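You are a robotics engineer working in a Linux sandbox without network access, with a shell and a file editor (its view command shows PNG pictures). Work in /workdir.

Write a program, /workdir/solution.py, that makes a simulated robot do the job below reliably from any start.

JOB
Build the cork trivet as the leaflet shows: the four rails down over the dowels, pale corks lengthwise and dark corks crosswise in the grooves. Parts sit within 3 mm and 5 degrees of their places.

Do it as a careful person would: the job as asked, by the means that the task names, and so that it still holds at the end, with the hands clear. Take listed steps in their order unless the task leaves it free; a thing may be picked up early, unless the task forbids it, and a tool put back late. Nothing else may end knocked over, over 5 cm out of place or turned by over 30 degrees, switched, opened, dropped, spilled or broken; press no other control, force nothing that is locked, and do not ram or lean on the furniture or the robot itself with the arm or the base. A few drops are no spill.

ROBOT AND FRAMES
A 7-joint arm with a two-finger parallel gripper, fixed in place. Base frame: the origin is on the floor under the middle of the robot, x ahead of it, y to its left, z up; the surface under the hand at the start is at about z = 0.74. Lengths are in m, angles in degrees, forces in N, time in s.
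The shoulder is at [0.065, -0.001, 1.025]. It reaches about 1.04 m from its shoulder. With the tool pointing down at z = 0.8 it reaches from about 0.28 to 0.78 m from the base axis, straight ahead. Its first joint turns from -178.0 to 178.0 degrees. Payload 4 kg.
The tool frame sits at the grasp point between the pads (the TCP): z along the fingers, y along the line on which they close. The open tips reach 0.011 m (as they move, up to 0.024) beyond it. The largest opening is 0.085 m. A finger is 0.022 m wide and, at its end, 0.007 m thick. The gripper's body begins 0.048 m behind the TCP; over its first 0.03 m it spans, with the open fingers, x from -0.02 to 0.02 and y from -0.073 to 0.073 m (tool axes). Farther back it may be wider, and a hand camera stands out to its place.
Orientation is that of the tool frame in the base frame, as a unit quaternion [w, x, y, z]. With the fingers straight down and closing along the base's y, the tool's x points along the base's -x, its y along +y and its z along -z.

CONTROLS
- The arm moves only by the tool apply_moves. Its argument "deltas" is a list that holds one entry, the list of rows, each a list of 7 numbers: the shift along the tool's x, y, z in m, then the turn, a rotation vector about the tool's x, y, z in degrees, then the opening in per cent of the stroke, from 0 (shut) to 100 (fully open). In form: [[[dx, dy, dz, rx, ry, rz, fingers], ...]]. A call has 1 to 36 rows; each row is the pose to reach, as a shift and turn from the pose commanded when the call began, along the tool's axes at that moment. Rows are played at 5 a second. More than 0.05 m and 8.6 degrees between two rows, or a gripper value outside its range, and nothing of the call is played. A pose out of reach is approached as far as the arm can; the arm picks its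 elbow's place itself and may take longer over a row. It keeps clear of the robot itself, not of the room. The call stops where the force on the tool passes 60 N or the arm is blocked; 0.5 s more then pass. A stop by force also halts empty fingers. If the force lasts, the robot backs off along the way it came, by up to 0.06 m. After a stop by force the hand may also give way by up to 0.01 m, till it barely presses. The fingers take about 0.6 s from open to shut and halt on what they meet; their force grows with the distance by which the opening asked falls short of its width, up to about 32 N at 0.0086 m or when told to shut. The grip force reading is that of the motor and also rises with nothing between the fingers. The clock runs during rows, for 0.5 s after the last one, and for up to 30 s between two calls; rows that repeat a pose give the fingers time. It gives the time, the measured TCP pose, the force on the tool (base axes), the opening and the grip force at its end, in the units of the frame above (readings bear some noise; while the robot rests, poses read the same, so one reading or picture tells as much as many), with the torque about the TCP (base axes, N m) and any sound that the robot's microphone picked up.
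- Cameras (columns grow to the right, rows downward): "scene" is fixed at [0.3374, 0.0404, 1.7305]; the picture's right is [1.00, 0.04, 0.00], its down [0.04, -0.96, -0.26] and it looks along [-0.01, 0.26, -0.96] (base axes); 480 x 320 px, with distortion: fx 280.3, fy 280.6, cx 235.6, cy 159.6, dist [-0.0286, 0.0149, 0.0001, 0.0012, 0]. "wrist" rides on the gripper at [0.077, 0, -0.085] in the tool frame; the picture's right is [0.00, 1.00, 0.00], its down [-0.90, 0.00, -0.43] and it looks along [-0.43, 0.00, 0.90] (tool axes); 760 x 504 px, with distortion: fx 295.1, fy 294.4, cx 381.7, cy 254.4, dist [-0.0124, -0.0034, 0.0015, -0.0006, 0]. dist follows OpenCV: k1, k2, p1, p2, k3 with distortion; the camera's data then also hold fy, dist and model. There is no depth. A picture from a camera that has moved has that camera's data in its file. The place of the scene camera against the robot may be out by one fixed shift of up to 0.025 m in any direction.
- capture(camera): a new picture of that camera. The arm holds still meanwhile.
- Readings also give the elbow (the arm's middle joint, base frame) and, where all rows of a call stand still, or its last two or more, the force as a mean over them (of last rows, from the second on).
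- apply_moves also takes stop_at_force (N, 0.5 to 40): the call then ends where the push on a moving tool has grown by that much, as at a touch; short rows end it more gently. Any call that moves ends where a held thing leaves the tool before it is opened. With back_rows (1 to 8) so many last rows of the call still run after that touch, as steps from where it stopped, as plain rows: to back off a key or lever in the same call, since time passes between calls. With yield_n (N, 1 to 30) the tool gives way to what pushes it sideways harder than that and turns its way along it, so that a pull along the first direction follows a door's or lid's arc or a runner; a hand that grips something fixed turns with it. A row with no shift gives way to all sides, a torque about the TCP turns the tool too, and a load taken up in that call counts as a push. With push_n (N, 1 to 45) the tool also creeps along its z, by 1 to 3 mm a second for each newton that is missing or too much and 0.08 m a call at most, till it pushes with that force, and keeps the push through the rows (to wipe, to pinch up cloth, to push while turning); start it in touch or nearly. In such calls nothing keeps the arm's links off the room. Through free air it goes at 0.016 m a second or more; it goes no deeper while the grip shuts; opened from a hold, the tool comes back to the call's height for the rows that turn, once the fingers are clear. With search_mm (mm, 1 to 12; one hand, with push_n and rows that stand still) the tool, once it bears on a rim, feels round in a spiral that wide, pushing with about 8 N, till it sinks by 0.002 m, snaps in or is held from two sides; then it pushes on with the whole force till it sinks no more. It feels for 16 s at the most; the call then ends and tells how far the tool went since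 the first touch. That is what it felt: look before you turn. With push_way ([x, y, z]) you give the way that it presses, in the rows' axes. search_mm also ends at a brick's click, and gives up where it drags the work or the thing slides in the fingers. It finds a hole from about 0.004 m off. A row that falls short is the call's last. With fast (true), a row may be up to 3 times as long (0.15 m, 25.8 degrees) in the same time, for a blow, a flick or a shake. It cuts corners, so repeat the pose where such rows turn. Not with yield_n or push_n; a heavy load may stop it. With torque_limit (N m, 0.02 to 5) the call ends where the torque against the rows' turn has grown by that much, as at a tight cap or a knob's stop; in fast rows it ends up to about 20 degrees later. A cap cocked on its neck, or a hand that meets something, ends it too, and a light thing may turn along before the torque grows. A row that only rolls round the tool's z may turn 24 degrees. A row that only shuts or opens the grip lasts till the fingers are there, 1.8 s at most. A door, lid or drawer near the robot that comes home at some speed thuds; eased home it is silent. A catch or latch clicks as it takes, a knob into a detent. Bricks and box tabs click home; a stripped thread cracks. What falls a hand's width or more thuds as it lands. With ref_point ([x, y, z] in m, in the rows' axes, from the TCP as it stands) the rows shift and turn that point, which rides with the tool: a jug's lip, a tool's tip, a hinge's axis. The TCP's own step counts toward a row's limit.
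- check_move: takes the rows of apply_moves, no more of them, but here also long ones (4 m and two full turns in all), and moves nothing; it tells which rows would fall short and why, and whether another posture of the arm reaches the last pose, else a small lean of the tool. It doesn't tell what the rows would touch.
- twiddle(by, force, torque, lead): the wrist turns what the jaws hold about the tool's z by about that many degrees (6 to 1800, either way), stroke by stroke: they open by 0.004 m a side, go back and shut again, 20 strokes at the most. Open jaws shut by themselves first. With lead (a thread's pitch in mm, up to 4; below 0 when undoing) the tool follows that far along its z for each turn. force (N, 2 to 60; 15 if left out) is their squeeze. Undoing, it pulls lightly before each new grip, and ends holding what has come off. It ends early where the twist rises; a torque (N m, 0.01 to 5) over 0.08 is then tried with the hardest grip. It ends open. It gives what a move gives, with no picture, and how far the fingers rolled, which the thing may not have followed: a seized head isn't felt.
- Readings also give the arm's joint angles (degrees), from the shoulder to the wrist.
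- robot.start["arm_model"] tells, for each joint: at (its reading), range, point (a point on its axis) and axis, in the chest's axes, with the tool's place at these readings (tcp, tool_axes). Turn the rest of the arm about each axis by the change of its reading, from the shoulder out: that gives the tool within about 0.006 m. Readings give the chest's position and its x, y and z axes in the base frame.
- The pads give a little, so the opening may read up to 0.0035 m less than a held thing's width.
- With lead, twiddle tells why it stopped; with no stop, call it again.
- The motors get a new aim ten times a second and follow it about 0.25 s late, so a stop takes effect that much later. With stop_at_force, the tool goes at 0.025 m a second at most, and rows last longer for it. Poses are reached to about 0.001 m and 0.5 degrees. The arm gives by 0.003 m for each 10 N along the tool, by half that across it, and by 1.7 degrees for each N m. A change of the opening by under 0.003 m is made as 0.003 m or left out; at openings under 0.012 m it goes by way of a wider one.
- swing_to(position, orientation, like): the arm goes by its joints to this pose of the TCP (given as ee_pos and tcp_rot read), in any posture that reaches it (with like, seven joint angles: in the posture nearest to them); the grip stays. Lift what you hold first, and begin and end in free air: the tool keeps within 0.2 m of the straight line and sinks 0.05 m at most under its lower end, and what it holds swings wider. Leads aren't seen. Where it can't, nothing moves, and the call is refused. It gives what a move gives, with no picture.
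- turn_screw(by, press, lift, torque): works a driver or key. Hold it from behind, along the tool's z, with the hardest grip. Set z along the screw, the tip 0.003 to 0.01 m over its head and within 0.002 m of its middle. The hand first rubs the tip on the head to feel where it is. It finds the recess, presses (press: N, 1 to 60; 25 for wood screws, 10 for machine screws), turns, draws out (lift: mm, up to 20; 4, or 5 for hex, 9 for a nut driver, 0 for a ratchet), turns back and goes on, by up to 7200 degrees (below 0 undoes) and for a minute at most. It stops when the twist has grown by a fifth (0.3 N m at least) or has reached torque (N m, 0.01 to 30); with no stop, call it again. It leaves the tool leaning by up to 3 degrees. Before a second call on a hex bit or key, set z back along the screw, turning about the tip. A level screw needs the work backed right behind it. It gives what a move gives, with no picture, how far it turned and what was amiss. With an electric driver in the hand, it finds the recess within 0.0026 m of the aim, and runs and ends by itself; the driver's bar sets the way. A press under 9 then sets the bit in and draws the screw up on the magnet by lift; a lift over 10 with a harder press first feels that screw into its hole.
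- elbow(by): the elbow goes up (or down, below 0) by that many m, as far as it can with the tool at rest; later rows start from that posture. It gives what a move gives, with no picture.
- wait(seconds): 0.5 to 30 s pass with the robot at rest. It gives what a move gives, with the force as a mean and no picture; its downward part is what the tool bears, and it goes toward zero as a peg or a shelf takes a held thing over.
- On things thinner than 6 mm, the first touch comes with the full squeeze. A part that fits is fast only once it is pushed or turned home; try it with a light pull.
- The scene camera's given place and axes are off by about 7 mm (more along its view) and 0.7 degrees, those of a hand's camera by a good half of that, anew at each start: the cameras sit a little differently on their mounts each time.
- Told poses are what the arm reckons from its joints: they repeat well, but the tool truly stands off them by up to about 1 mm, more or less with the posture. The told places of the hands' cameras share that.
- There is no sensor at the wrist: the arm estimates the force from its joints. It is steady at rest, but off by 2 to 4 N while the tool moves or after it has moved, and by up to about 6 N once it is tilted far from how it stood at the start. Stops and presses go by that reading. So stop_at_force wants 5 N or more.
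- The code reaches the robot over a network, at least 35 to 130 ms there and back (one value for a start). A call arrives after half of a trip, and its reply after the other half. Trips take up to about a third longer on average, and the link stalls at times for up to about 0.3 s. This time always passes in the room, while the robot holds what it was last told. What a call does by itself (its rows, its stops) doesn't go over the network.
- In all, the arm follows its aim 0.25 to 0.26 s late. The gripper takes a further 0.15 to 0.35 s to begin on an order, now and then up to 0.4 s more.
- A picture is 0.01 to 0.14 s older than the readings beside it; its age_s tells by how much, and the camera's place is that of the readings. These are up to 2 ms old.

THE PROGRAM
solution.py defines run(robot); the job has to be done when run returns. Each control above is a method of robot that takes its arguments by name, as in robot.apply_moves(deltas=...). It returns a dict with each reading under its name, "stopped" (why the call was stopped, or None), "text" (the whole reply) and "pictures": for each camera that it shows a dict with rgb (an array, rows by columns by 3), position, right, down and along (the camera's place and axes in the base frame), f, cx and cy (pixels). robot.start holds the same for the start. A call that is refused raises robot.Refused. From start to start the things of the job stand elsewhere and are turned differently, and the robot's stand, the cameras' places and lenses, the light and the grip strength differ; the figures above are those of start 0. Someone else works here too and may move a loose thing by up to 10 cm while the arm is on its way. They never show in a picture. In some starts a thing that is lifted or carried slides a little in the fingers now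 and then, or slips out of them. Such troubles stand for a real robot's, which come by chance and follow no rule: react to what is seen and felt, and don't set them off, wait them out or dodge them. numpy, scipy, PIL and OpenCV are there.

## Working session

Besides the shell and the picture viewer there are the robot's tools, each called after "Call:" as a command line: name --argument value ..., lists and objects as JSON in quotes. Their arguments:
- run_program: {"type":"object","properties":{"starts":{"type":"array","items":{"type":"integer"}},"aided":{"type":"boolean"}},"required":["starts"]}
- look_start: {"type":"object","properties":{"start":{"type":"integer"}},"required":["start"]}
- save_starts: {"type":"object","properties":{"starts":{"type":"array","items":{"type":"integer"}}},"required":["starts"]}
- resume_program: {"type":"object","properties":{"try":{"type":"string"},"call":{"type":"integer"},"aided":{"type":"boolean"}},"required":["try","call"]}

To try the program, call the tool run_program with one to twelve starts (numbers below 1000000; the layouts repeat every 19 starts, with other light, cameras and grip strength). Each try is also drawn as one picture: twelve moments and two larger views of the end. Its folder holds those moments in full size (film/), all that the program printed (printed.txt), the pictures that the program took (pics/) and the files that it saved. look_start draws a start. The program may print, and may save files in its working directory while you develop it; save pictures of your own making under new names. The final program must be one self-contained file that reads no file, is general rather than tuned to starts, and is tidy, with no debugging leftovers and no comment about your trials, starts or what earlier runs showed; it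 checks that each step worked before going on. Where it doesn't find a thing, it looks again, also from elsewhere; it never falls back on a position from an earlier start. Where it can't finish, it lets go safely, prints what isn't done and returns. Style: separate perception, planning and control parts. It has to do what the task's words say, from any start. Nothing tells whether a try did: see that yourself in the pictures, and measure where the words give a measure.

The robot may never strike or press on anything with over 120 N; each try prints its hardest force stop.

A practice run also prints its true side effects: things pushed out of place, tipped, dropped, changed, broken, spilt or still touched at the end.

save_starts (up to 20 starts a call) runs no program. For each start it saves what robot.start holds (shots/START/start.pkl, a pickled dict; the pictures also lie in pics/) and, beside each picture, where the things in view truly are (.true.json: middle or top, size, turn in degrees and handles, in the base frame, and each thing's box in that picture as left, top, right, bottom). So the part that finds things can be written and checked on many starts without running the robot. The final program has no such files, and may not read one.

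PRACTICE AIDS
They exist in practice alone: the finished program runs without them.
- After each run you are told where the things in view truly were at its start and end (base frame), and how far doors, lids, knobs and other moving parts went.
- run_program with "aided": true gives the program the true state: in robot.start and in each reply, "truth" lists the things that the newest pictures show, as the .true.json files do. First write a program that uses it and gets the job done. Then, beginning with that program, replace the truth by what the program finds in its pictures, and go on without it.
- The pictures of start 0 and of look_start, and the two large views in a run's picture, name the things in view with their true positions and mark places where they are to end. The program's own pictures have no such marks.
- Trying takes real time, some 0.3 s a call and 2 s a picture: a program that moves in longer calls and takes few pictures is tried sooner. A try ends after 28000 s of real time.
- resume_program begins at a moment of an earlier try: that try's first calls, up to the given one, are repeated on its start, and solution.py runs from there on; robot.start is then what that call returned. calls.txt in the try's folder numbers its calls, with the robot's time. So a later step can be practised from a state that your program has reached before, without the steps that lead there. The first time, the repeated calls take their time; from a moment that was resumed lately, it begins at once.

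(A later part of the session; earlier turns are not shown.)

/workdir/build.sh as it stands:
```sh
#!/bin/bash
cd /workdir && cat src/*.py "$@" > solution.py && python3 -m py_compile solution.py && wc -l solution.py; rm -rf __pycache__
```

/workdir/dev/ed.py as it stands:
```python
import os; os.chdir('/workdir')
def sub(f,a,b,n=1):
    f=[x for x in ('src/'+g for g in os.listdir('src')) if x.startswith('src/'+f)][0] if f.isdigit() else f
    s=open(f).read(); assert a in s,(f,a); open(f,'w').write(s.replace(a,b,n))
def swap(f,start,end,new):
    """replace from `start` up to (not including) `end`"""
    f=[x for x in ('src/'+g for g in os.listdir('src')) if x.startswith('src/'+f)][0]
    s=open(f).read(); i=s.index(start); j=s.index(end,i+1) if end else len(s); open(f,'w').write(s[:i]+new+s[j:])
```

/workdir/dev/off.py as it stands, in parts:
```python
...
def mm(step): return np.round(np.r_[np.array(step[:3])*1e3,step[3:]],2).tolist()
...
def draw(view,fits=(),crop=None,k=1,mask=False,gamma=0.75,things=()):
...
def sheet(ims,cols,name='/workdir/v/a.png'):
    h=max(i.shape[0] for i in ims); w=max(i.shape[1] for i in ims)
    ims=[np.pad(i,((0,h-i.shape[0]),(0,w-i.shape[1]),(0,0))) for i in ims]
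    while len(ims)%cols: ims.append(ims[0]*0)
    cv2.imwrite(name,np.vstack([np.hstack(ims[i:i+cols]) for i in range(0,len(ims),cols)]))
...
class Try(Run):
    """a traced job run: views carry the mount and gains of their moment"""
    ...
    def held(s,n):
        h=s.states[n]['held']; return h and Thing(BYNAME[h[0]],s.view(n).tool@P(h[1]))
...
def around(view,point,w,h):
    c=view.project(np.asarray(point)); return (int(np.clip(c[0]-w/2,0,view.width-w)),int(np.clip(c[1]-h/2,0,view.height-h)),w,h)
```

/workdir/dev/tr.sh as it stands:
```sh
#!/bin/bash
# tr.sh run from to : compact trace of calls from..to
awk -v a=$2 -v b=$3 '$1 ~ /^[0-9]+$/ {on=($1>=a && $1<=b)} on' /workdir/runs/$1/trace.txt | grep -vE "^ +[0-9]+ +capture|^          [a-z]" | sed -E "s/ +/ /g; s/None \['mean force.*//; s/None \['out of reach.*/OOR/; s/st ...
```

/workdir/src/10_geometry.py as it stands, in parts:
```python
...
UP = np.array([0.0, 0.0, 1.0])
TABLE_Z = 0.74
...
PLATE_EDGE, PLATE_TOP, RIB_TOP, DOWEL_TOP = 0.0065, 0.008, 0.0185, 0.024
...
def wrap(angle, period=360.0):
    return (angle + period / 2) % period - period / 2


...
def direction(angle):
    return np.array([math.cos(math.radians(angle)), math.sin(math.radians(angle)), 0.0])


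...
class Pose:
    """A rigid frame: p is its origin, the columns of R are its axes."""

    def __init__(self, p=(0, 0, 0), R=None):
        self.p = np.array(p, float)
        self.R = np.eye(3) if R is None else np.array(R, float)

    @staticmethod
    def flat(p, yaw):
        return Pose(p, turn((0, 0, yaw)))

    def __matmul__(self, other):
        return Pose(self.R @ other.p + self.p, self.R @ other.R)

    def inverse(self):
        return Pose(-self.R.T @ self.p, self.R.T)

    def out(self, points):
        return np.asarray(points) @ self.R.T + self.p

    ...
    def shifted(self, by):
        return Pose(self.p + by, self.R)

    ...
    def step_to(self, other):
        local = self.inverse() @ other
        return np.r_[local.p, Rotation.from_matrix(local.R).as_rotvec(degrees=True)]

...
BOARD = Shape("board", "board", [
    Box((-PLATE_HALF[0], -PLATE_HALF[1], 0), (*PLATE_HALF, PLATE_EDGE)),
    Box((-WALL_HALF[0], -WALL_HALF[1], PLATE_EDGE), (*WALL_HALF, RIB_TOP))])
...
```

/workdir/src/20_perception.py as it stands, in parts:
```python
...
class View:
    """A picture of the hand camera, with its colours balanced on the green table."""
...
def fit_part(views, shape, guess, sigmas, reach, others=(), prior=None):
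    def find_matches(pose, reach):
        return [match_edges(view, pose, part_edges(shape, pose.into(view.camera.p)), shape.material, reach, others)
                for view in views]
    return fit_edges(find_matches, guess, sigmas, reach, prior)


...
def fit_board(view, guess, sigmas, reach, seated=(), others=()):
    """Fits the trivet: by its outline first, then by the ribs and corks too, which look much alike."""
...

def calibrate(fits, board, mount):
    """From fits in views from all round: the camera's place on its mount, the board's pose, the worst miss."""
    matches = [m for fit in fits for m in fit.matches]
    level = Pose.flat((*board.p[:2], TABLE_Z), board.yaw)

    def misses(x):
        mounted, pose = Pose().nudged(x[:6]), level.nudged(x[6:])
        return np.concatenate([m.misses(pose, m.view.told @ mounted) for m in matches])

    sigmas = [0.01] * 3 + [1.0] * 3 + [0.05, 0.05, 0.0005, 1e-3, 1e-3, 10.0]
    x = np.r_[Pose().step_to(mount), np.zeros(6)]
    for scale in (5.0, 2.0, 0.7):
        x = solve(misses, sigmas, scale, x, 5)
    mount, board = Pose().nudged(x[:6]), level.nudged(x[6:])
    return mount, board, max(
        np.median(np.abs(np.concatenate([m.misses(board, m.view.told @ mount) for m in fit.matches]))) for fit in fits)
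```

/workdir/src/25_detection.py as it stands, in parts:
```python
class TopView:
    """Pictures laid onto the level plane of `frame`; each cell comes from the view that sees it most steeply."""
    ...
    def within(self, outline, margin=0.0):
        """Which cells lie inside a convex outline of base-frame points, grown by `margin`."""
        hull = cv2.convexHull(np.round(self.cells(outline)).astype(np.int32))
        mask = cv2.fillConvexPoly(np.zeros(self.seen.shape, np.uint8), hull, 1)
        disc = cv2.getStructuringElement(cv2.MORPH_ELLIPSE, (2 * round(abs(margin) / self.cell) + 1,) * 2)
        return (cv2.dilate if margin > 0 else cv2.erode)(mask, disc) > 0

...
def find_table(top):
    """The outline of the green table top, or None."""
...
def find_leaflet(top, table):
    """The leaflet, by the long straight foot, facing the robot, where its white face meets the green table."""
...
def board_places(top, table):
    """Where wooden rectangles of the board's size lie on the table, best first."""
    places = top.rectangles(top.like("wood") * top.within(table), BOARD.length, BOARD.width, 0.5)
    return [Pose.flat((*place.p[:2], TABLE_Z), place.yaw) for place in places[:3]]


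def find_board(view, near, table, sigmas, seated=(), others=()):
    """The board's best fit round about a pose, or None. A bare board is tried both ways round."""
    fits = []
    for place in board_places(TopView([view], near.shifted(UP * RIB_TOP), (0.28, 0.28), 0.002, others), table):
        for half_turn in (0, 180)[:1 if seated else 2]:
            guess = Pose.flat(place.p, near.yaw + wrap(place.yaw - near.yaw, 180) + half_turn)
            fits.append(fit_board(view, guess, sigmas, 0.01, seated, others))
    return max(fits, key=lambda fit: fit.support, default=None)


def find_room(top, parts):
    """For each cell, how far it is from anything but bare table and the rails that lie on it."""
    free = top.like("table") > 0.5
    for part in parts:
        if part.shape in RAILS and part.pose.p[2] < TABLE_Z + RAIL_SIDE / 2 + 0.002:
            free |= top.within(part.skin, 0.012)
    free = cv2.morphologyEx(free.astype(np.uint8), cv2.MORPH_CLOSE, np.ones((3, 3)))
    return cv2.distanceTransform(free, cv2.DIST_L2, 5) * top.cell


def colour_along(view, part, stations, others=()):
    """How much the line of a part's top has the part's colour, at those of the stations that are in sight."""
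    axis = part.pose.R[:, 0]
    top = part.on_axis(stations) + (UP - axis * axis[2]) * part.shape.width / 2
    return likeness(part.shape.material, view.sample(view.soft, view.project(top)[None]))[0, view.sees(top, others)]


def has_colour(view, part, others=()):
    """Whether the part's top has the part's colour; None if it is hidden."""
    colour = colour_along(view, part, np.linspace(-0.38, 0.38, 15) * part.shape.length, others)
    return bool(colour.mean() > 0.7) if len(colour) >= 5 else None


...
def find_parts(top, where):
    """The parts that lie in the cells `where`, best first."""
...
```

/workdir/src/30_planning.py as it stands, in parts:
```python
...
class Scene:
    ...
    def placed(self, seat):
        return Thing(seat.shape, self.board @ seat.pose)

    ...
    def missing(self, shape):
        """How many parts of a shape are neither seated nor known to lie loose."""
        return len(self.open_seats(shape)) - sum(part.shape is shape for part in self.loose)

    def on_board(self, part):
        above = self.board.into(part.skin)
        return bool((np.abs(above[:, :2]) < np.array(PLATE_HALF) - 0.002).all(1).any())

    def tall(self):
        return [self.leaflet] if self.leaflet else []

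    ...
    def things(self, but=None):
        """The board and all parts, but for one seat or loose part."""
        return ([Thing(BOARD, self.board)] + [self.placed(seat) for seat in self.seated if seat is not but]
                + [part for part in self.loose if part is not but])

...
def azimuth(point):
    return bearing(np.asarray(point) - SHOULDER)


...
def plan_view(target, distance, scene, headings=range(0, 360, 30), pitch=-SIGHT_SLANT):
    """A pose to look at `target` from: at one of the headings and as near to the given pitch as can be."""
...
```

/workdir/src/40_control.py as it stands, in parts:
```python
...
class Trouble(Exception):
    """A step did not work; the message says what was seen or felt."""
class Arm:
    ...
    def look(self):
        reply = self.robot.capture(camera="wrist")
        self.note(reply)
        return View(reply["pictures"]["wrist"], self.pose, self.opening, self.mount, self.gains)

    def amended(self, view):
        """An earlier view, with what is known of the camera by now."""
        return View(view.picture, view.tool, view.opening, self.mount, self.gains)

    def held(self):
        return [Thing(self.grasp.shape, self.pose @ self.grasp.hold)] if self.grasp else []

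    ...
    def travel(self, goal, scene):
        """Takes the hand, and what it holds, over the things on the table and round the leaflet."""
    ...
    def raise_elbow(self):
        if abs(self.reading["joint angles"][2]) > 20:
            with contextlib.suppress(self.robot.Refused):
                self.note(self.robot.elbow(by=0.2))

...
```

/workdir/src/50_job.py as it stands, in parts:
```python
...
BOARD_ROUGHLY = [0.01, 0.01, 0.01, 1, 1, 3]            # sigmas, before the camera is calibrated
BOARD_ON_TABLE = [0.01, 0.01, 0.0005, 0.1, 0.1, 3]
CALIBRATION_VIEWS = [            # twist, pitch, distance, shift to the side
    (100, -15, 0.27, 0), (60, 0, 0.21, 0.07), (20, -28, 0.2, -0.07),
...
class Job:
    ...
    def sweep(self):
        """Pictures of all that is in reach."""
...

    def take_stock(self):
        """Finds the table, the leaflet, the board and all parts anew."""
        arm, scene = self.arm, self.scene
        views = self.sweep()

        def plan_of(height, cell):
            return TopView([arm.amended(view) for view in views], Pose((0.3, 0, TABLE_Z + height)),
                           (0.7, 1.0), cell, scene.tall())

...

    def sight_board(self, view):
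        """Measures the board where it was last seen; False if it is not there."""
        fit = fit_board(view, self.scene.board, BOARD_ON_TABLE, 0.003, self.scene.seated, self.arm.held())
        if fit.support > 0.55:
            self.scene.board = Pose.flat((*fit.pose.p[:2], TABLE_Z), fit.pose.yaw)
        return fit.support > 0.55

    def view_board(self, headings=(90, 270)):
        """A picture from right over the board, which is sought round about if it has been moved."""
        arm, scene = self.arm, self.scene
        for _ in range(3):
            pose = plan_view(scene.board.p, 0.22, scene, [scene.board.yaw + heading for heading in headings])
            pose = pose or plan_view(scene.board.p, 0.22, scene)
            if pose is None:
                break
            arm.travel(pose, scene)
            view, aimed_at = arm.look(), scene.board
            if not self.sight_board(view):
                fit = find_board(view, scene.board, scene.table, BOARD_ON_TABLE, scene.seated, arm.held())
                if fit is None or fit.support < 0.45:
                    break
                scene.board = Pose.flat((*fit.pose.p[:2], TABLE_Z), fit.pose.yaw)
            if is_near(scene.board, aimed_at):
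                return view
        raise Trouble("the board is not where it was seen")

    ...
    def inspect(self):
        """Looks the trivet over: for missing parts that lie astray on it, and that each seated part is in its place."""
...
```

```bash
cd /workdir && python3 - <<'EOF'
exec(open('dev/ed.py').read())
swap('50','    def take_stock(self):','    def sight_board','''    def plan_of(self, views, height, cell):
        """A sweep's pictures, laid onto the plane at a height over the table."""
        return TopView([self.arm.amended(view) for view in views], Pose((0.3, 0, TABLE_Z + height)),
                       (0.7, 1.0), cell, self.scene.tall())

    def find_furniture(self, views):
        scene = self.scene
        leaflet, scene.leaflet = scene.leaflet, None
        top = self.plan_of(views, 0.0, 0.004)
        table = find_table(top)
        scene.leaflet = table is not None and find_leaflet(top, table) or leaflet
        if table is None:
            raise Trouble("the table is not in sight")
        scene.table = table

    def take_stock(self):
        """Finds the table, the leaflet, the board and all parts anew."""
        scene, views = self.scene, self.sweep()
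        self.find_furniture(views)
        places = board_places(self.plan_of(views, RIB_TOP, 0.004), scene.table)
        if places:
            yaw = scene.board.yaw if scene.board else 0.0
            scene.board = Pose.flat(places[0].p, yaw + wrap(places[0].yaw - yaw, 180))
        elif scene.board is None:
            raise Trouble("the board is not in sight")
        if not self.calibrated:
            self.calibrate()
            self.find_furniture(views)
        top = self.plan_of(views, 0.014, 0.0025)
        where = top.within(scene.table, 0.02) & ~top.within(scene.board.out(BOARD.corners))
        scene.loose = []
        for part in find_parts(top, where):
            if scene.missing(part.shape) > 0 and not scene.on_board(part):
                scene.loose.append(part)
        scene.grid = self.plan_of(views, 0.0, 0.004)
        scene.room = find_room(scene.grid, scene.loose)
        self.inspect()
        self.stale = False

    def calibrate(self):
        """Finds how the camera sits on the hand, by looking at the board from all round."""
        arm, scene = self.arm, self.scene
        fits, heading = [], azimuth(scene.board.p) + 180
        for twist, pitch, distance, aside in CALIBRATION_VIEWS:
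            target = scene.board.p + aside * direction(heading + twist + 90)
            pose = plan_view(target, distance, scene, [heading + twist], pitch)
            if pose is None:
                continue
            arm.travel(pose, scene)
            view = arm.look()
            mounts = [arm.mount] if fits else [Pose((0, 0, ahead)) for ahead in MOUNT_ERRORS]
            fit = find_board([view.amended(mount, arm.gains) for mount in mounts], scene.board, scene.table, BOARD_ROUGHLY)
            arm.raise_elbow()
            if fit and fit.support > 0.65:
                fits.append(fit)
                arm.mount, scene.board, miss = calibrate(fits, fit.pose)
                if miss > 0.9:
                    raise Trouble("the views of the board do not agree")
        if len(fits) < 4:
            raise Trouble("the board was not seen well enough to calibrate the camera")
        self.calibrated = True

''')
sub('50','''CALIBRATION_VIEWS = [''','''MOUNT_ERRORS = (0.0, 0.012, -0.012, 0.024, -0.024, 0.036, -0.036)      # tried along the camera's view
CALIBRATION_VIEWS = [''')
sub('50','''fit = find_board(view, scene.board, scene.table, BOARD_ON_TABLE, scene.seated, arm.held())''','''fit = find_board([view], scene.board, scene.table, BOARD_ON_TABLE, scene.seated, arm.held())''')
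sub('50','''        return TopView([self.arm.amended(view) for view in views], Pose((0.3, 0, TABLE_Z + height)),
                       (0.7, 1.0), cell, self.scene.tall())''','''        views = [view.amended(self.arm.mount, self.arm.gains) for view in views]
        return TopView(views, Pose((0.3, 0, TABLE_Z + height)), (0.7, 1.0), cell, self.scene.tall())''')
swap('40','    def amended(self, view):','    def held(self)','')
sub('20','''    @staticmethod
    def balance(raw):''','''    def amended(self, mount, gains):
        """The same picture, with other knowledge of the camera."""
        return View(self.picture, self.tool, self.opening, mount, gains)

    @staticmethod
    def balance(raw):''')
swap('25','def find_board(','def find_room','''def find_board(views, near, table, sigmas, seated=(), others=()):
    """The board's best fit round about a pose in any one of the views, or None. A bare board is tried both ways round."""
    fits = []
    for view in views:
        for place in board_places(TopView([view], near.shifted(UP * RIB_TOP), (0.28, 0.28), 0.002, others), table):
            for half_turn in (0, 180)[:1 if seated else 2]:
                guess = Pose.flat(place.p, near.yaw + wrap(place.yaw - near.yaw, 180) + half_turn)
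                fits.append(fit_board(view, guess, sigmas, 0.01, seated, others))
    return max(fits, key=lambda fit: fit.support, default=None)


''')
sub('20','''def calibrate(fits, board, mount):''','''def calibrate(fits, board):''')
sub('20','''    level = Pose.flat((*board.p[:2], TABLE_Z), board.yaw)
''','''    level, newest = Pose.flat((*board.p[:2], TABLE_Z), board.yaw), matches[-1].view
''')
sub('20','''    x = np.r_[Pose().step_to(mount), np.zeros(6)]''','''    x = np.r_[newest.told.step_to(newest.camera), np.zeros(6)]''')
sub('20','''sigmas = [0.01] * 3 + [1.0] * 3 + [0.05''','''sigmas = [0.01, 0.01, 0.02] + [1.0] * 3 + [0.05''')
EOF
cat > dev/t15.py <<'EOF'
exec(open('/workdir/dev/off.py').read())
import time
for d in sys.argv[1:]:
  for extra in (0,-0.045,0.012) if '9' in d else (0,):
    R=Try(d); R.mount=Pose(); fits=[]; mount=Pose(); ns=R.where('calibrate')[:6]; board=R.scene(ns[0]).board
    for n in ns:
        v=R.view(n); v.picture['position']=v.picture['position']-extra*v.picture['along']; t=time.time()
        mounts=[mount] if fits else [Pose((0,0,a)) for a in MOUNT_ERRORS]
        f=find_board([v.amended(m,R.gains) for m in mounts],board,R.scene(n).table,BOARD_ROUGHLY)
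        print('%.2f(%.1fs)'%(f.support,time.time()-t),end=' ')
        if f.support>.65: fits.append(f); mount,board,miss=calibrate(fits,f.pose)
    print(d,extra,mm(Pose().step_to(mount)),board.p,board.yaw,miss)
EOF
python3 dev/t15.py 020_start9 020_start7 020_start11
```

```text
0.99(1.5s) 0.99(0.2s) 0.99(0.2s) 0.99(0.2s) 0.99(0.2s) 0.98(0.2s) 020_start9 0 [1.61, -0.91, 20.55, -0.39, 0.23, -0.02] [0.425 0.018 0.739] 94.73719428774048 0.3507831987551931
0.99(1.5s) 0.99(0.2s) 0.99(0.2s) 0.99(0.2s) 0.99(0.2s) 0.98(0.2s) 020_start9 -0.045 [1.61, -0.92, -24.45, -0.39, 0.23, -0.02] [0.425 0.018 0.739] 94.73809654169666 0.35236981743723383
0.99(1.5s) 0.99(0.2s) 0.99(0.2s) 0.99(0.2s) 0.99(0.2s) 0.98(0.2s) 020_start9 0.012 [1.61, -0.91, 32.55, -0.39, 0.23, -0.02] [0.425 0.018 0.739] 94.73708457444597 0.3502168255739745
1.00(2.0s) 0.98(0.2s) 0.98(0.2s) 0.99(0.2s) 0.98(0.2s) 0.97(0.2s) 020_start7 0 [-0.34, 2.16, -3.92, 0.5, -0.09, 0.37] [0.458 0.046 0.74 ] 2.9718247805483067 0.34884657132928965
0.98(1.7s) 0.99(0.2s) 0.99(0.2s) 0.97(0.2s) 0.99(0.2s) 0.98(0.2s) 020_start11 0 [-0.11, 4.96, 4.3, 0.22, -0.31, 0.42] [0.493 0.389 0.74 ] -47.77620918997629 0.3157478264007501
```

```bash
cd /workdir && ./build.sh dev/hooks.py
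```

```text
1779 solution.py
```

Call:
run_program --starts '[9,29,27,31,33,34]' --aided true

```text
start 9: the program ran to its end; ended at 851 s after 475 calls; force stops 0; side effects: none; picture: runs/021_start9/film.png
truly, at the start (base frame, m): trivet board middle [0.423, 0.019, 0.752], turned 95.0 degrees; pale trivet cork middle [0.406, 0.372, 0.756], turned 7.0 degrees; pale trivet cork middle [0.462, 0.382, 0.756], turned 10.0 degrees; pale trivet cork middle [0.518, 0.392, 0.756], turned 13.0 degrees; pale trivet cork middle [0.421, 0.288, 0.756], turned 7.0 degrees; pale trivet cork middle [0.477, 0.299, 0.756], turned 10.0 degrees; pale trivet cork middle [0.533, 0.309, 0.756], turned 13.0 degrees; dark trivet cork middle [0.419, -0.198, 0.756], turned 79.0 degrees; dark trivet cork middle [0.411, -0.255, 0.756], turned 82.0 degrees; dark trivet cork middle [0.403, -0.311, 0.756], turned 85.0 degrees; dark trivet cork middle [0.503, -0.21, 0.756], turned 79.0 degrees; dark trivet cork middle [0.495, -0.267, 0.756], turned 82.0 degrees; dark trivet cork middle [0.487, -0.323, 0.756], turned 85.0 degrees; long frame rail middle [0.285, 0.029, 0.748], turned -105.0 degrees; long frame rail middle [0.315, 0.294, 0.748], turned -97.0 degrees; short frame rail middle [0.589, 0.132, 0.748], turned -65.0 degrees
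truly, at the end (base frame, m): trivet board middle [0.424, 0.019, 0.752], turned 95.0 degrees; pale trivet cork middle [0.41, 0.017, 0.76], turned 5.0 degrees; pale trivet cork middle [0.433, 0.076, 0.76], turned 5.0 degrees; pale trivet cork middle [0.461, 0.078, 0.76], turned 5.0 degrees; pale trivet cork middle [0.47, -0.032, 0.76], turned 5.0 degrees; pale trivet cork middle [0.443, -0.035, 0.76], turned 5.0 degrees; pale trivet cork middle [0.383, 0.015, 0.76], turned 5.0 degrees; dark trivet cork middle [0.391, 0.086, 0.76], turned -85.0 degrees; dark trivet cork middle [0.453, 0.008, 0.76], turned 95.0 degrees; dark trivet cork middle [0.4, -0.024, 0.76], turned -85.0 degrees; dark trivet cork middle [0.394, 0.059, 0.76], turned -85.0 degrees; dark trivet cork middle [0.451, 0.036, 0.76], turned -85.0 degrees; dark trivet cork middle [0.403, -0.052, 0.76], turned -85.0 degrees; long frame rail middle [0.359, 0.014, 0.756], turned -85.0 degrees; long frame rail middle [0.489, 0.025, 0.756], turned 95.0 degrees; short frame rail middle [0.432, -0.074, 0.756], turned 5.0 degrees
Trouble: the short rail does not go into its seat.
Trouble: a pale cork is not seen in its place.
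Trouble: a pale cork is not seen in its place.
Trouble: there is no way to take the pale cork.
The trivet is built.

start 29: the program ran to its end; ended at 519 s after 323 calls; force stops 0; side effects: none; picture: runs/021_start29/film.png
truly, at the start (base frame, m): trivet board middle [0.497, -0.116, 0.752], turned -89.0 degrees; pale trivet cork middle [0.392, 0.251, 0.756], turned -3.0 degrees; pale trivet cork middle [0.449, 0.25, 0.756], turned 0.0 degrees; pale trivet cork middle [0.506, 0.25, 0.756], turned 3.0 degrees; pale trivet cork middle [0.392, 0.166, 0.756], turned -3.0 degrees; pale trivet cork middle [0.449, 0.165, 0.756], turned 0.0 degrees; pale trivet cork middle [0.506, 0.165, 0.756], turned 3.0 degrees; dark trivet cork middle [0.387, -0.388, 0.756], turned 102.0 degrees; dark trivet cork middle [0.402, -0.443, 0.756], turned 105.0 degrees; dark trivet cork middle [0.417, -0.498, 0.756], turned 108.0 degrees; dark trivet cork middle [0.47, -0.366, 0.756], turned 102.0 degrees; dark trivet cork middle [0.484, -0.421, 0.756], turned 105.0 degrees; dark trivet cork middle [0.499, -0.476, 0.756], turned 108.0 degrees; long frame rail middle [0.266, -0.122, 0.748], turned -98.0 degrees; long frame rail middle [0.366, -0.12, 0.748], turned -85.0 degrees; short frame rail middle [0.464, 0.05, 0.748], turned -157.0 degrees
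truly, at the end (base frame, m): trivet board middle [0.498, -0.117, 0.752], turned -89.0 degrees; pale trivet cork middle [0.482, -0.062, 0.76], turned 1.0 degrees; pale trivet cork middle [0.455, -0.063, 0.76], turned 1.0 degrees; pale trivet cork middle [0.512, -0.116, 0.76], turned 1.0 degrees; pale trivet cork middle [0.539, -0.116, 0.76], turned 1.0 degrees; pale trivet cork middle [0.485, -0.173, 0.76], turned 1.0 degrees; pale trivet cork middle [0.458, -0.174, 0.76], turned 1.0 degrees; dark trivet cork middle [0.525, -0.074, 0.76], turned 92.0 degrees; dark trivet cork middle [0.471, -0.131, 0.76], turned 91.0 degrees; dark trivet cork middle [0.527, -0.185, 0.76], turned 91.0 degrees; dark trivet cork middle [0.524, -0.047, 0.76], turned 91.0 degrees; dark trivet cork middle [0.469, -0.103, 0.76], turned -89.0 degrees; dark trivet cork middle [0.527, -0.158, 0.76], turned 91.0 degrees; long frame rail middle [0.432, -0.119, 0.756], turned -89.0 degrees; long frame rail middle [0.563, -0.116, 0.756], turned -89.0 degrees; short frame rail middle [0.499, -0.211, 0.756], turned -179.0 degrees
The trivet is built.

start 27: the program ran to its end; ended at 1016 s after 451 calls; force stops 0; side effects: none; picture: runs/021_start27/film.png
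truly, at the start (base frame, m): trivet board middle [0.425, 0.433, 0.752], turned -132.0 degrees; pale trivet cork middle [0.138, 0.685, 0.756], turned 22.0 degrees; pale trivet cork middle [0.19, 0.709, 0.756], turned 25.0 degrees; pale trivet cork middle [0.241, 0.733, 0.756], turned 28.0 degrees; pale trivet cork middle [0.173, 0.608, 0.756], turned 22.0 degrees; pale trivet cork middle [0.225, 0.632, 0.756], turned 25.0 degrees; pale trivet cork middle [0.277, 0.656, 0.756], turned 28.0 degrees; dark trivet cork middle [0.534, 0.151, 0.756], turned 110.0 degrees; dark trivet cork middle [0.557, 0.099, 0.756], turned 113.0 degrees; dark trivet cork middle [0.579, 0.046, 0.756], turned 116.0 degrees; dark trivet cork middle [0.612, 0.185, 0.756], turned 110.0 degrees; dark trivet cork middle [0.635, 0.132, 0.756], turned 113.0 degrees; dark trivet cork middle [0.657, 0.08, 0.756], turned 116.0 degrees; long frame rail middle [0.078, 0.518, 0.748], turned 118.0 degrees; long frame rail middle [0.359, 0.228, 0.748], turned -20.0 degrees; short frame rail middle [0.33, 0.549, 0.748], turned -124.0 degrees
truly, at the end (base frame, m): trivet board middle [0.428, 0.431, 0.752], turned -131.0 degrees; pale trivet cork middle [0.434, 0.501, 0.76], turned 138.0 degrees; pale trivet cork middle [0.36, 0.418, 0.76], turned -42.0 degrees; pale trivet cork middle [0.38, 0.399, 0.76], turned -41.0 degrees; pale trivet cork middle [0.454, 0.483, 0.76], turned 139.0 degrees; pale trivet cork middle [0.437, 0.422, 0.76], turned -41.0 degrees; pale trivet cork middle [0.458, 0.403, 0.76], turned -41.0 degrees; dark trivet cork middle [0.416, 0.459, 0.76], turned 49.0 degrees; dark trivet cork middle [0.495, 0.465, 0.76], turned -131.0 degrees; dark trivet cork middle [0.421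, 0.381, 0.76], turned -131.0 degrees; dark trivet cork middle [0.397, 0.439, 0.76], turned 49.0 degrees; dark trivet cork middle [0.476, 0.444, 0.76], turned -131.0 degrees; dark trivet cork middle [0.403, 0.36, 0.76], turned -132.0 degrees; long frame rail middle [0.477, 0.388, 0.756], turned 48.0 degrees; long frame rail middle [0.378, 0.475, 0.756], turned 49.0 degrees; short frame rail middle [0.365, 0.361, 0.756], turned -41.0 degrees
Trouble: the long rail slipped out of the fingers.
Trouble: no long rail is in sight.
Trouble: the long rail is not where it was seen.
Trouble: the long rail is not where it was seen.
Trouble: the long rail is not where it was seen.
The trivet is built.

start 31: the program ran to its end; ended at 516 s after 313 calls; force stops 0; side effects: none; picture: runs/021_start31/film.png
truly, at the start (base frame, m): trivet board middle [0.488, 0.267, 0.752], turned 139.0 degrees; pale trivet cork middle [0.197, 0.443, 0.756], turned 42.0 degrees; pale trivet cork middle [0.237, 0.484, 0.756], turned 45.0 degrees; pale trivet cork middle [0.278, 0.524, 0.756], turned 48.0 degrees; pale trivet cork middle [0.258, 0.383, 0.756], turned 42.0 degrees; pale trivet cork middle [0.298, 0.424, 0.756], turned 45.0 degrees; pale trivet cork middle [0.338, 0.464, 0.756], turned 48.0 degrees; dark trivet cork middle [0.601, -0.023, 0.756], turned 149.0 degrees; dark trivet cork middle [0.652, -0.05, 0.756], turned 152.0 degrees; dark trivet cork middle [0.702, -0.076, 0.756], turned 155.0 degrees; dark trivet cork middle [0.641, 0.052, 0.756], turned 149.0 degrees; dark trivet cork middle [0.691, 0.026, 0.756], turned 152.0 degrees; dark trivet cork middle [0.742, -0.001, 0.756], turned 155.0 degrees; long frame rail middle [0.396, 0.093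, 0.748], turned 136.0 degrees; long frame rail middle [0.407, 0.173, 0.748], turned -47.0 degrees; short frame rail middle [0.174, 0.333, 0.748], turned 127.0 degrees
truly, at the end (base frame, m): trivet board middle [0.489, 0.268, 0.752], turned 139.0 degrees; pale trivet cork middle [0.474, 0.336, 0.76], turned 49.0 degrees; pale trivet cork middle [0.461, 0.237, 0.76], turned 49.0 degrees; pale trivet cork middle [0.456, 0.315, 0.76], turned 49.0 degrees; pale trivet cork middle [0.479, 0.257, 0.76], turned 49.0 degrees; pale trivet cork middle [0.557, 0.262, 0.76], turned 49.0 degrees; pale trivet cork middle [0.539, 0.242, 0.76], turned 49.0 degrees; dark trivet cork middle [0.496, 0.297, 0.76], turned 139.0 degrees; dark trivet cork middle [0.517, 0.279, 0.76], turned 139.0 degrees; dark trivet cork middle [0.523, 0.201, 0.76], turned 139.0 degrees; dark trivet cork middle [0.418, 0.292, 0.76], turned 139.0 degrees; dark trivet cork middle [0.439, 0.274, 0.76], turned 139.0 degrees; dark trivet cork middle [0.501, 0.219, 0.76], turned 139.0 degrees; long frame rail middle [0.445, 0.219, 0.756], turned 139.0 degrees; long frame rail middle [0.533, 0.317, 0.756], turned -41.0 degrees; short frame rail middle [0.559, 0.206, 0.756], turned 48.0 degrees
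The trivet is built.

start 33: the program ran to its end; ended at 506 s after 310 calls; force stops 0; side effects: none; picture: runs/021_start33/film.png
truly, at the start (base frame, m): trivet board middle [0.379, 0.371, 0.752], turned -46.0 degrees; pale trivet cork middle [0.042, 0.617, 0.756], turned 20.0 degrees; pale trivet cork middle [0.095, 0.639, 0.756], turned 23.0 degrees; pale trivet cork middle [0.147, 0.662, 0.756], turned 26.0 degrees; pale trivet cork middle [0.076, 0.539, 0.756], turned 20.0 degrees; pale trivet cork middle [0.128, 0.561, 0.756], turned 23.0 degrees; pale trivet cork middle [0.181, 0.584, 0.756], turned 26.0 degrees; dark trivet cork middle [0.495, 0.171, 0.756], turned 128.0 degrees; dark trivet cork middle [0.532, 0.128, 0.756], turned 131.0 degrees; dark trivet cork middle [0.569, 0.085, 0.756], turned 134.0 degrees; dark trivet cork middle [0.559, 0.227, 0.756], turned 128.0 degrees; dark trivet cork middle [0.597, 0.184, 0.756], turned 131.0 degrees; dark trivet cork middle [0.634, 0.14, 0.756], turned 134.0 degrees; long frame rail middle [0.302, 0.216, 0.748], turned 134.0 degrees; long frame rail middle [0.253, 0.312, 0.748], turned -45.0 degrees; short frame rail middle [0.2, 0.249, 0.748], turned 134.0 degrees
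truly, at the end (base frame, m): trivet board middle [0.378, 0.372, 0.752], turned -46.0 degrees; pale trivet cork middle [0.33, 0.402, 0.76], turned 44.0 degrees; pale trivet cork middle [0.31, 0.382, 0.76], turned 44.0 degrees; pale trivet cork middle [0.389, 0.381, 0.76], turned 44.0 degrees; pale trivet cork middle [0.408, 0.401, 0.76], turned 44.0 degrees; pale trivet cork middle [0.407, 0.323, 0.76], turned 44.0 degrees; pale trivet cork middle [0.387, 0.303, 0.76], turned 44.0 degrees; dark trivet cork middle [0.351, 0.442, 0.76], turned -46.0 degrees; dark trivet cork middle [0.349, 0.363, 0.76], turned -46.0 degrees; dark trivet cork middle [0.428, 0.362, 0.76], turned -46.0 degrees; dark trivet cork middle [0.371, 0.422, 0.76], turned -46.0 degrees; dark trivet cork middle [0.369, 0.342, 0.76], turned 134.0 degrees; dark trivet cork middle [0.447, 0.341, 0.76], turned 134.0 degrees; long frame rail middle [0.331, 0.326, 0.756], turned -46.0 degrees; long frame rail middle [0.426, 0.418, 0.756], turned -46.0 degrees; short frame rail middle [0.443, 0.304, 0.756], turned 44.0 degrees
The trivet is built.

start 34: the program ran to its end; ended at 534 s after 316 calls; force stops 0; side effects: none; picture: runs/021_start34/film.png
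truly, at the start (base frame, m): trivet board middle [0.428, 0.372, 0.752], turned -114.0 degrees; pale trivet cork middle [0.109, 0.505, 0.756], turned 42.0 degrees; pale trivet cork middle [0.15, 0.545, 0.756], turned 45.0 degrees; pale trivet cork middle [0.19, 0.585, 0.756], turned 48.0 degrees; pale trivet cork middle [0.169, 0.445, 0.756], turned 42.0 degrees; pale trivet cork middle [0.21, 0.485, 0.756], turned 45.0 degrees; pale trivet cork middle [0.25, 0.525, 0.756], turned 48.0 degrees; dark trivet cork middle [0.587, 0.052, 0.756], turned 120.0 degrees; dark trivet cork middle [0.619, 0.004, 0.756], turned 123.0 degrees; dark trivet cork middle [0.65, -0.043, 0.756], turned 126.0 degrees; dark trivet cork middle [0.659, 0.099, 0.756], turned 120.0 degrees; dark trivet cork middle [0.69, 0.051, 0.756], turned 123.0 degrees; dark trivet cork middle [0.721, 0.003, 0.756], turned 126.0 degrees; long frame rail middle [0.305, 0.181, 0.748], turned -42.0 degrees; long frame rail middle [0.33, 0.227, 0.748], turned -39.0 degrees; short frame rail middle [0.355, 0.621, 0.748], turned -41.0 degrees
truly, at the end (base frame, m): trivet board middle [0.429, 0.373, 0.752], turned -114.0 degrees; pale trivet cork middle [0.414, 0.44, 0.76], turned -24.0 degrees; pale trivet cork middle [0.368, 0.34, 0.76], turned -24.0 degrees; pale trivet cork middle [0.394, 0.329, 0.76], turned -24.0 degrees; pale trivet cork middle [0.439, 0.429, 0.76], turned -24.0 degrees; pale trivet cork middle [0.442, 0.367, 0.76], turned -24.0 degrees; pale trivet cork middle [0.467, 0.357, 0.76], turned -24.0 degrees; dark trivet cork middle [0.41, 0.396, 0.76], turned -114.0 degrees; dark trivet cork middle [0.482, 0.424, 0.76], turned -114.0 degrees; dark trivet cork middle [0.425, 0.298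, 0.76], turned -115.0 degrees; dark trivet cork middle [0.398, 0.371, 0.76], turned 66.0 degrees; dark trivet cork middle [0.472, 0.4, 0.76], turned -114.0 degrees; dark trivet cork middle [0.438, 0.323, 0.76], turned -114.0 degrees; long frame rail middle [0.369, 0.4, 0.756], turned 66.0 degrees; long frame rail middle [0.489, 0.346, 0.756], turned 66.0 degrees; short frame rail middle [0.391, 0.287, 0.756], turned 156.0 degrees
The trivet is built.
```

```bash
cd /workdir && grep -nE "!! (assemble|inspect|pick|sight_part|fetch)|NOT SEATED" runs/021_start9/trace.txt runs/021_start27/trace.txt | cut -c1-170; dev/tr.sh 021_start9 84 135 | grep -E "feel|fit_held|fit_board|on_dowels|>|!!|TOUCH" | head -70
```

```text
runs/021_start9/trace.txt:272: 120   !! assemble the short rail does not go into its seat
runs/021_start9/trace.txt:772: 348    NOT SEATED pale cork [0.4712, -0.0326, 0.76] 95 up[0.0, 0.0, 1.0]
runs/021_start9/trace.txt:812: 366    NOT SEATED pale cork [0.4712, -0.0323, 0.76] 95 up[0.0, 0.0, 1.0]
runs/021_start9/trace.txt:817: 368    NOT SEATED pale cork [0.471, -0.0326, 0.76] 95 up[0.0, 0.0, 1.0]
runs/021_start9/trace.txt:818: 368    !! inspect a pale cork is not seen in its place
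runs/021_start9/trace.txt:819: 368   !! assemble a pale cork is not seen in its place
runs/021_start9/trace.txt:878: 398    NOT SEATED pale cork [0.4714, -0.0324, 0.76] 95 up[0.0, 0.0, 1.0]
runs/021_start9/trace.txt:883: 400    NOT SEATED pale cork [0.4711, -0.0325, 0.76] 95 up[0.0, 0.0, 1.0]
runs/021_start9/trace.txt:884: 400    !! inspect a pale cork is not seen in its place
runs/021_start9/trace.txt:885: 400   !! fetch a pale cork is not seen in its place
runs/021_start9/trace.txt:937: 426    !! pick there is no way to take the pale cork
runs/021_start9/trace.txt:938: 426   !! fetch there is no way to take the pale cork
runs/021_start9/trace.txt:1033: 472    NOT SEATED pale cork [0.4714, -0.0326, 0.76] 95 up[0.0, 0.0, 1.0]
runs/021_start27/trace.txt:183:  83   !! assemble the long rail slipped out of the fingers
runs/021_start27/trace.txt:233: 102   !! fetch no long rail is in sight
runs/021_start27/trace.txt:293: 124    !! sight_part the long rail is not where it was seen
runs/021_start27/trace.txt:294: 124   !! fetch the long rail is not where it was seen
runs/021_start27/trace.txt:358: 151    !! sight_part the long rail is not where it was seen
runs/021_start27/trace.txt:359: 151   !! fetch the long rail is not where it was seen
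runs/021_start27/trace.txt:420: 175    !! sight_part the long rail is not where it was seen
runs/021_start27/trace.txt:421: 175   !! fetch the long rail is not where it was seen
 84 feel left -0.0007 
 85 fit_held ('long rail',[-0.2,0.19,0.33,0.02,-0.33,0.09]) 
 85 fit_board 0.78/0.92 [0.11,0.09,-1.26,-0.04,-0.09,-0.02] 
 85 on_dowels (True_,[0.24,0.26,3.2,0.24,-0.51,179.97]) 
 87 > press_home
 89 mv 7 t=172 [0.4898,0.0228,0.7877] j [9,38,9,109,-10,34,-79] g 0.0 F [0.4,-0.7,2.1] TOUCH7
 89 feel left 0.0070 
 90 > inspect
 90 > view_board
 92 fit_board 0.68/0.86 [0.58,-0.81,-0.38,-0.03,-0.04,0.05] 
 92 > fetch
 93 > sight_part
 94 > pick
 96 feel left -0.0002 
 98 fit_held ('short rail',[-0.24,-0.17,-0.52,-0.0,0.1,0.11]) 
 99 > assemble
 99 > insert
 101 fit_held ('short rail',[0.61,0.53,-0.3,-0.01,0.67,0.19]) 
 101 fit_board 0.91/0.92 [-0.01,0.63,-1.21,0.02,-0.15,-0.2] 
 103 feel left 0.0019 
 104 fit_held ('short rail',[-0.29,0.62,-0.47,-0.01,-1.7,-0.1]) 
 104 fit_board 0.77/0.92 [-0.63,-0.2,-1.25,0.02,-0.15,-0.07] 
 104 on_dowels (False_,[-0.63,0.44,3.85,0.05,-2.3,-0.13]) 
 105 > insert
 107 fit_held ('short rail',[-0.3,-0.45,-0.45,0.02,-0.53,-0.06]) 
 107 fit_board 0.82/0.87 [0.23,-0.09,-1.19,-0.01,-0.13,-0.04] 
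 109 mv 6 t=201 [0.4256,-0.0746,0.788] j [-22,34,-14,121,16,26,1] g 0.016 F [0.9,-0.8,1.4] TOUCH6
 109 feel left 0.0040 
 110 > insert
 112 fit_held ('short rail',[0.49,-0.05,-0.02,0.0,-0.01,-0.02]) 
 112 fit_board 0.89/0.94 [0.13,0.17,-1.47,-0.0,-0.15,0.04] 
 114 feel left 0.0025 
 115 > insert
 117 fit_held ('short rail',[-0.19,-0.04,0.32,-0.01,0.77,0.07]) 
 117 fit_board 0.91/0.95 [-0.19,-0.03,-1.19,0.05,-0.12,0.13] 
 119 mv 6 t=213 [0.4261,-0.0749,0.7878] j [-21,34,-13,120,16,27,1] g 0.016 F [-0.2,0.8,1.8] TOUCH6
 119 feel left 0.0040 
 120 !! assemble the short rail does not go into its seat
 121 > set_down
 123 feel left 0.0002 
 125 > take_stock
 125 > sweep
```

```bash
cd /workdir && dev/tr.sh 021_start9 135 190 | grep -E "feel|fit_held|fit_board|on_dowels|> (insert|press)|!!|TOUCH|choose" | head -50; for r in runs/02[01]*; do echo $r $(grep -E "^ +[0-9]+ +calibrate \(" $r/trace.txt | tail -1 | cut -c18-120); grep -E "on_dowels" $r/trace.txt | sed -E 's/ +/ /g; s/np\.//' | tr '\n' ';'; echo; done
```

```text
 142 fit_board 0.21/0.14 [0.49,1.65,0.4,0.0,0.02,-0.21] 
 143 choose_part short rail [0.5004,0.1804,0.7477] 4 up[0.0,-0.0,1.0] 
 147 feel left 0.0002 
 149 fit_held ('short rail',[-0.22,-0.96,-0.46,0.02,0.26,0.05]) 
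 150 > insert
 152 fit_held ('short rail',[0.11,-0.52,-0.74,0.01,0.16,0.16]) 
 152 fit_board 0.81/0.90 [-0.73,0.38,-1.35,0.04,-0.13,-0.07] 
 154 feel left -0.0008 
 155 fit_held ('short rail',[-0.21,-0.25,0.12,-0.0,0.1,0.01]) 
 155 fit_board 0.78/1.00 [-0.17,-0.04,-1.26,0.06,-0.12,-0.01] 
 155 on_dowels (True_,[-0.32,0.08,1.34,-0.03,0.36,179.84]) 
 157 > press_home
 159 mv 7 t=292 [0.433,-0.0745,0.7876] j [-19,34,-11,118,13,29,4] g 0.0 F [-0.6,-0.4,1.2] TOUCH7
 159 feel left 0.0069 
 162 fit_board 0.79/0.93 [0.88,-0.37,-1.45,0.06,-0.2,0.11] 
 162 choose_part short rail [0.2885,-0.2029,0.7475] 88 up[-0.0,0.0,1.0] 
 166 feel left 0.0009 
 168 fit_held ('short rail',[0.09,-0.51,-0.55,0.02,-0.02,-0.05]) 
 169 > insert
 171 fit_held ('short rail',[0.96,0.7,-1.48,0.01,-0.19,-0.04]) 
 171 fit_board 0.78/1.00 [-0.28,0.35,-1.62,-0.08,0.1,0.18] 
 173 feel left -0.0003 
 174 fit_held ('short rail',[-0.37,-0.35,0.02,0.02,-0.22,-0.05]) 
 174 fit_board 0.98/0.99 [0.17,-0.3,-1.46,0.02,0.03,-0.09] 
 174 on_dowels (True_,[0.32,-0.44,1.2,-0.07,-0.18,0.07]) 
 176 > press_home
 178 mv 7 t=320 [0.4154,0.1115,0.7876] j [10,34,-10,120,12,27,-24] g 0.0 F [0.4,-1.0,1.5] TOUCH7
 178 feel left 0.0069 
 181 fit_board 0.98/1.00 [0.15,-0.17,-1.74,0.05,-0.06,0.04] 
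 181 choose_part pale cork [0.4232,0.2876,0.7561] 97 up[-0.0,0.0,1.0] 
 185 feel left 0.0001 
 187 > insert
 189 fit_held ('pale cork',[-0.14,0.06,-1.95,-0.0,-0.02,0.02]) 
 189 fit_board 0.99/0.95 [-0.28,0.59,-1.78,-0.04,0.02,-0.07] 
 190 feel left -0.0009 
runs/020_start11 ([-0.13, 4.97, 4.3, 0.22, -0.3, 0.42], [0.4927, 0.3893, 0.7397], -47.77, np.float64(0.3225433544558653
 52 on_dowels (True_, [0.22, 0.15, 1.99, 0.99, -0.1, 179.88]) (0.00s); 73 on_dowels (True_, [-0.02, 0.15, 4.26, 0.59, -0.37, 179.98]) (0.00s); 133 on_dowels (True_, [0.06, -0.2, 2.18, -0.13, 0.16, -0.09]) (0.00s); 178 on_dowels (True_, [0.09, 0.42, 0.38, -0.02, 0.64, -0.09]) (0.00s);
runs/020_start18 ([3.51, -0.19, 0.4, 0.32, -0.02, -0.14], [0.4449, 0.4419, 0.7407], -45.24, np.float64(0.40624708294692
 51 on_dowels (True_, [-0.73, 0.25, 3.56, -0.14, -0.65, 0.04]) (0.00s); 70 on_dowels (True_, [-0.14, 0.26, 4.46, 0.15, 0.07, 0.05]) (0.00s); 104 on_dowels (True_, [-0.46, -0.0, 4.45, 0.07, 0.25, -0.07]) (0.00s); 123 on_dowels (True_, [-0.03, -0.19, 3.94, 0.23, -0.09, 0.04]) (0.00s);
runs/020_start7 ([-0.34, 2.16, -3.92, 0.5, -0.09, 0.37], [0.4581, 0.0458, 0.7401], 2.97, np.float64(0.3486034158742817
 53 on_dowels (True_, [0.67, -0.05, 1.84, -0.31, -0.57, -179.93]) (0.00s); 85 on_dowels (True_, [-0.92, 0.07, 2.71, 3.74, 0.13, -179.86]) (0.00s); 105 on_dowels (True_, [-0.2, 0.1, 2.2, -0.17, -0.37, 179.84]) (0.00s); 146 on_dowels (False_, [0.13, -0.38, 4.15, 3.29, 0.38, 179.85]) (0.00s); 152 on_dowels (True_, [0.15, 0.31, 3.13, 0.38, 0.6, 179.93]) (0.00s);
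runs/020_start9

runs/021_start27 ([-1.28, 0.65, 9.6, -0.41, -0.11, -0.37], [0.4249, 0.4322, 0.74], -131.69, np.float64(0.34568290639591
 57 on_dowels (True_, [0.36, -0.48, 0.29, 0.08, 0.83, -0.02]) (0.00s); 218 on_dowels (True_, [0.12, -0.11, 2.51, -0.48, 0.13, -179.83]) (0.00s); 239 on_dowels (True_, [0.04, -0.27, 1.48, -0.29, 0.01, 0.14]) (0.00s);
runs/021_start29 ([0.05, 2.0, 9.18, 0.21, -0.13, 0.02], [0.4973, -0.1167, 0.7396], -89.03, np.float64(0.267447856893903
 53 on_dowels (True_, [-0.13, -0.33, 1.15, 2.27, -0.42, -179.9]) (0.00s); 74 on_dowels (True_, [0.46, -0.16, 2.86, -0.12, 0.27, -179.88]) (0.00s); 93 on_dowels (True_, [-0.36, -0.48, 2.09, -0.21, 0.33, -0.0]) (0.00s); 117 on_dowels (True_, [0.43, 0.16, 2.32, -0.0, -0.39, -0.08]) (0.00s);
runs/021_start31 ([-1.14, -0.25, 0.65, -0.32, 0.38, -0.0], [0.4876, 0.2666, 0.74], 138.55, np.float64(0.343526325593622
 50 on_dowels (True_, [-0.2, 0.02, 1.32, 0.2, 0.82, 0.2]) (0.00s); 70 on_dowels (True_, [0.7, -0.27, 1.87, -0.08, 0.25, -0.03]) (0.00s); 94 on_dowels (True_, [0.27, -0.1, 2.37, 0.27, 0.18, 179.74]) (0.00s); 113 on_dowels (True_, [-0.14, -0.48, 2.75, 0.11, 0.62, 179.7]) (0.00s);
runs/021_start33 ([7.14, 2.22, -5.45, 0.07, -0.35, 0.23], [0.3794, 0.3719, 0.7401], -46.0, np.float64(0.198241684715166
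 47 on_dowels (True_, [-0.47, -0.12, 2.15, -1.19, 0.16, 179.96]) (0.00s); 68 on_dowels (True_, [0.76, -0.03, 3.66, 0.18, 3.45, -0.57]) (0.00s); 87 on_dowels (True_, [-0.04, 0.11, 2.77, 1.05, 0.42, -179.68]) (0.00s); 106 on_dowels (True_, [-0.13, -0.01, 2.3, 0.45, -0.25, -0.33]) (0.00s);
runs/021_start34 ([-0.11, -2.55, 0.76, -0.27, -0.2, 0.31], [0.4288, 0.3724, 0.7401], -114.24, np.float64(0.277519994003
 49 on_dowels (True_, [-0.55, 0.64, 2.39, 0.09, -0.22, -0.07]) (0.00s); 68 on_dowels (True_, [-0.57, 0.25, 2.48, 0.04, -0.08, 0.24]) (0.00s); 87 on_dowels (True_, [0.0, -0.42, 4.51, -0.08, -0.21, -0.0]) (0.00s); 116 on_dowels (True_, [-0.01, 0.43, 3.03, 0.37, -0.09, -0.05]) (0.00s);
runs/021_start9 ([1.72, -0.66, 20.67, -0.34, 0.19, 0.02], [0.4246, 0.018, 0.739], 94.7, np.float64(0.40963749789927345
 63 on_dowels (True_, [-0.06, 0.22, 2.76, 0.07, -0.37, 0.2]) (0.00s); 85 on_dowels (True_, [0.24, 0.26, 3.2, 0.24, -0.51, 179.97]) (0.00s); 104 on_dowels (False_, [-0.63, 0.44, 3.85, 0.05, -2.3, -0.13]) (0.00s); 155 on_dowels (True_, [-0.32, 0.08, 1.34, -0.03, 0.36, 179.84]) (0.00s); 174 on_dowels (True_, [0.32, -0.44, 1.2, -0.07, -0.18, 0.07]) (0.00s);
```

```bash
cd /workdir && cat > dev/t17.py <<'EOF'
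exec(open('/workdir/dev/off.py').read())
R=Try('021_start9'); ims=[]
for n in (348,366,368,400):
    v=R.view(n); sc=R.scene(n)
    f=fit_board(v,sc.board,BOARD_ON_TABLE,0.003,sc.seated); sc.board=Pose.flat((*f.pose.p[:2],TABLE_Z),f.pose.yaw)
    seat=min(sc.seated,key=lambda s:np.linalg.norm(sc.placed(s).pose.p-(0.4712,-0.0326,0.76))); t=sc.placed(seat)
    oth=sc.things(but=seat)
    fit=fit_part([v], t.shape, t.pose, [0.003, 0.003, 0.001, 0.1, 0.5, 3], 0.003, oth)
    print(n,f.support,has_colour(v,t,oth),colour_along(v,t,np.linspace(-0.38, 0.38, 15)*t.shape.length,oth).round(2),fit.lengthwise,fit.crosswise,mm(t.pose.step_to(fit.pose)))
    ims.append(draw(v,[fit],around(v,t.pose.p,200,150),3))
sheet(ims,2)
EOF
python3 dev/t17.py
```

```text
348 0.9052259178040314 True [1. 1. 1. 1. 1. 1. 1. 1. 1. 1. 1. 1. 1. 1. 1.] 0.5 0.8666666666666667 [0.79, 0.65, -0.11, -0.0, -0.05, -0.01]
366 0.8857948814460535 True [1. 1. 1. 1. 1. 1. 1. 1. 1. 1. 1. 1. 1. 1. 1.] 0.5 0.9333333333333333 [0.95, 0.7, -0.13, 0.0, -0.05, 0.11]
368 0.852364475408843 True [1. 1. 1. 1. 1. 1. 1. 1. 1. 1. 1. 1. 1. 1. 1.] 0.5 0.8 [1.09, 0.76, -0.13, -0.0, -0.05, -0.09]
400 0.8299250027587322 True [1. 1. 1. 1. 1. 1. 1. 1. 1. 1. 1. 1. 1. 1. 1.] 0.5 0.9333333333333333 [1.08, 0.8, -0.15, -0.0, -0.06, -0.05]
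```

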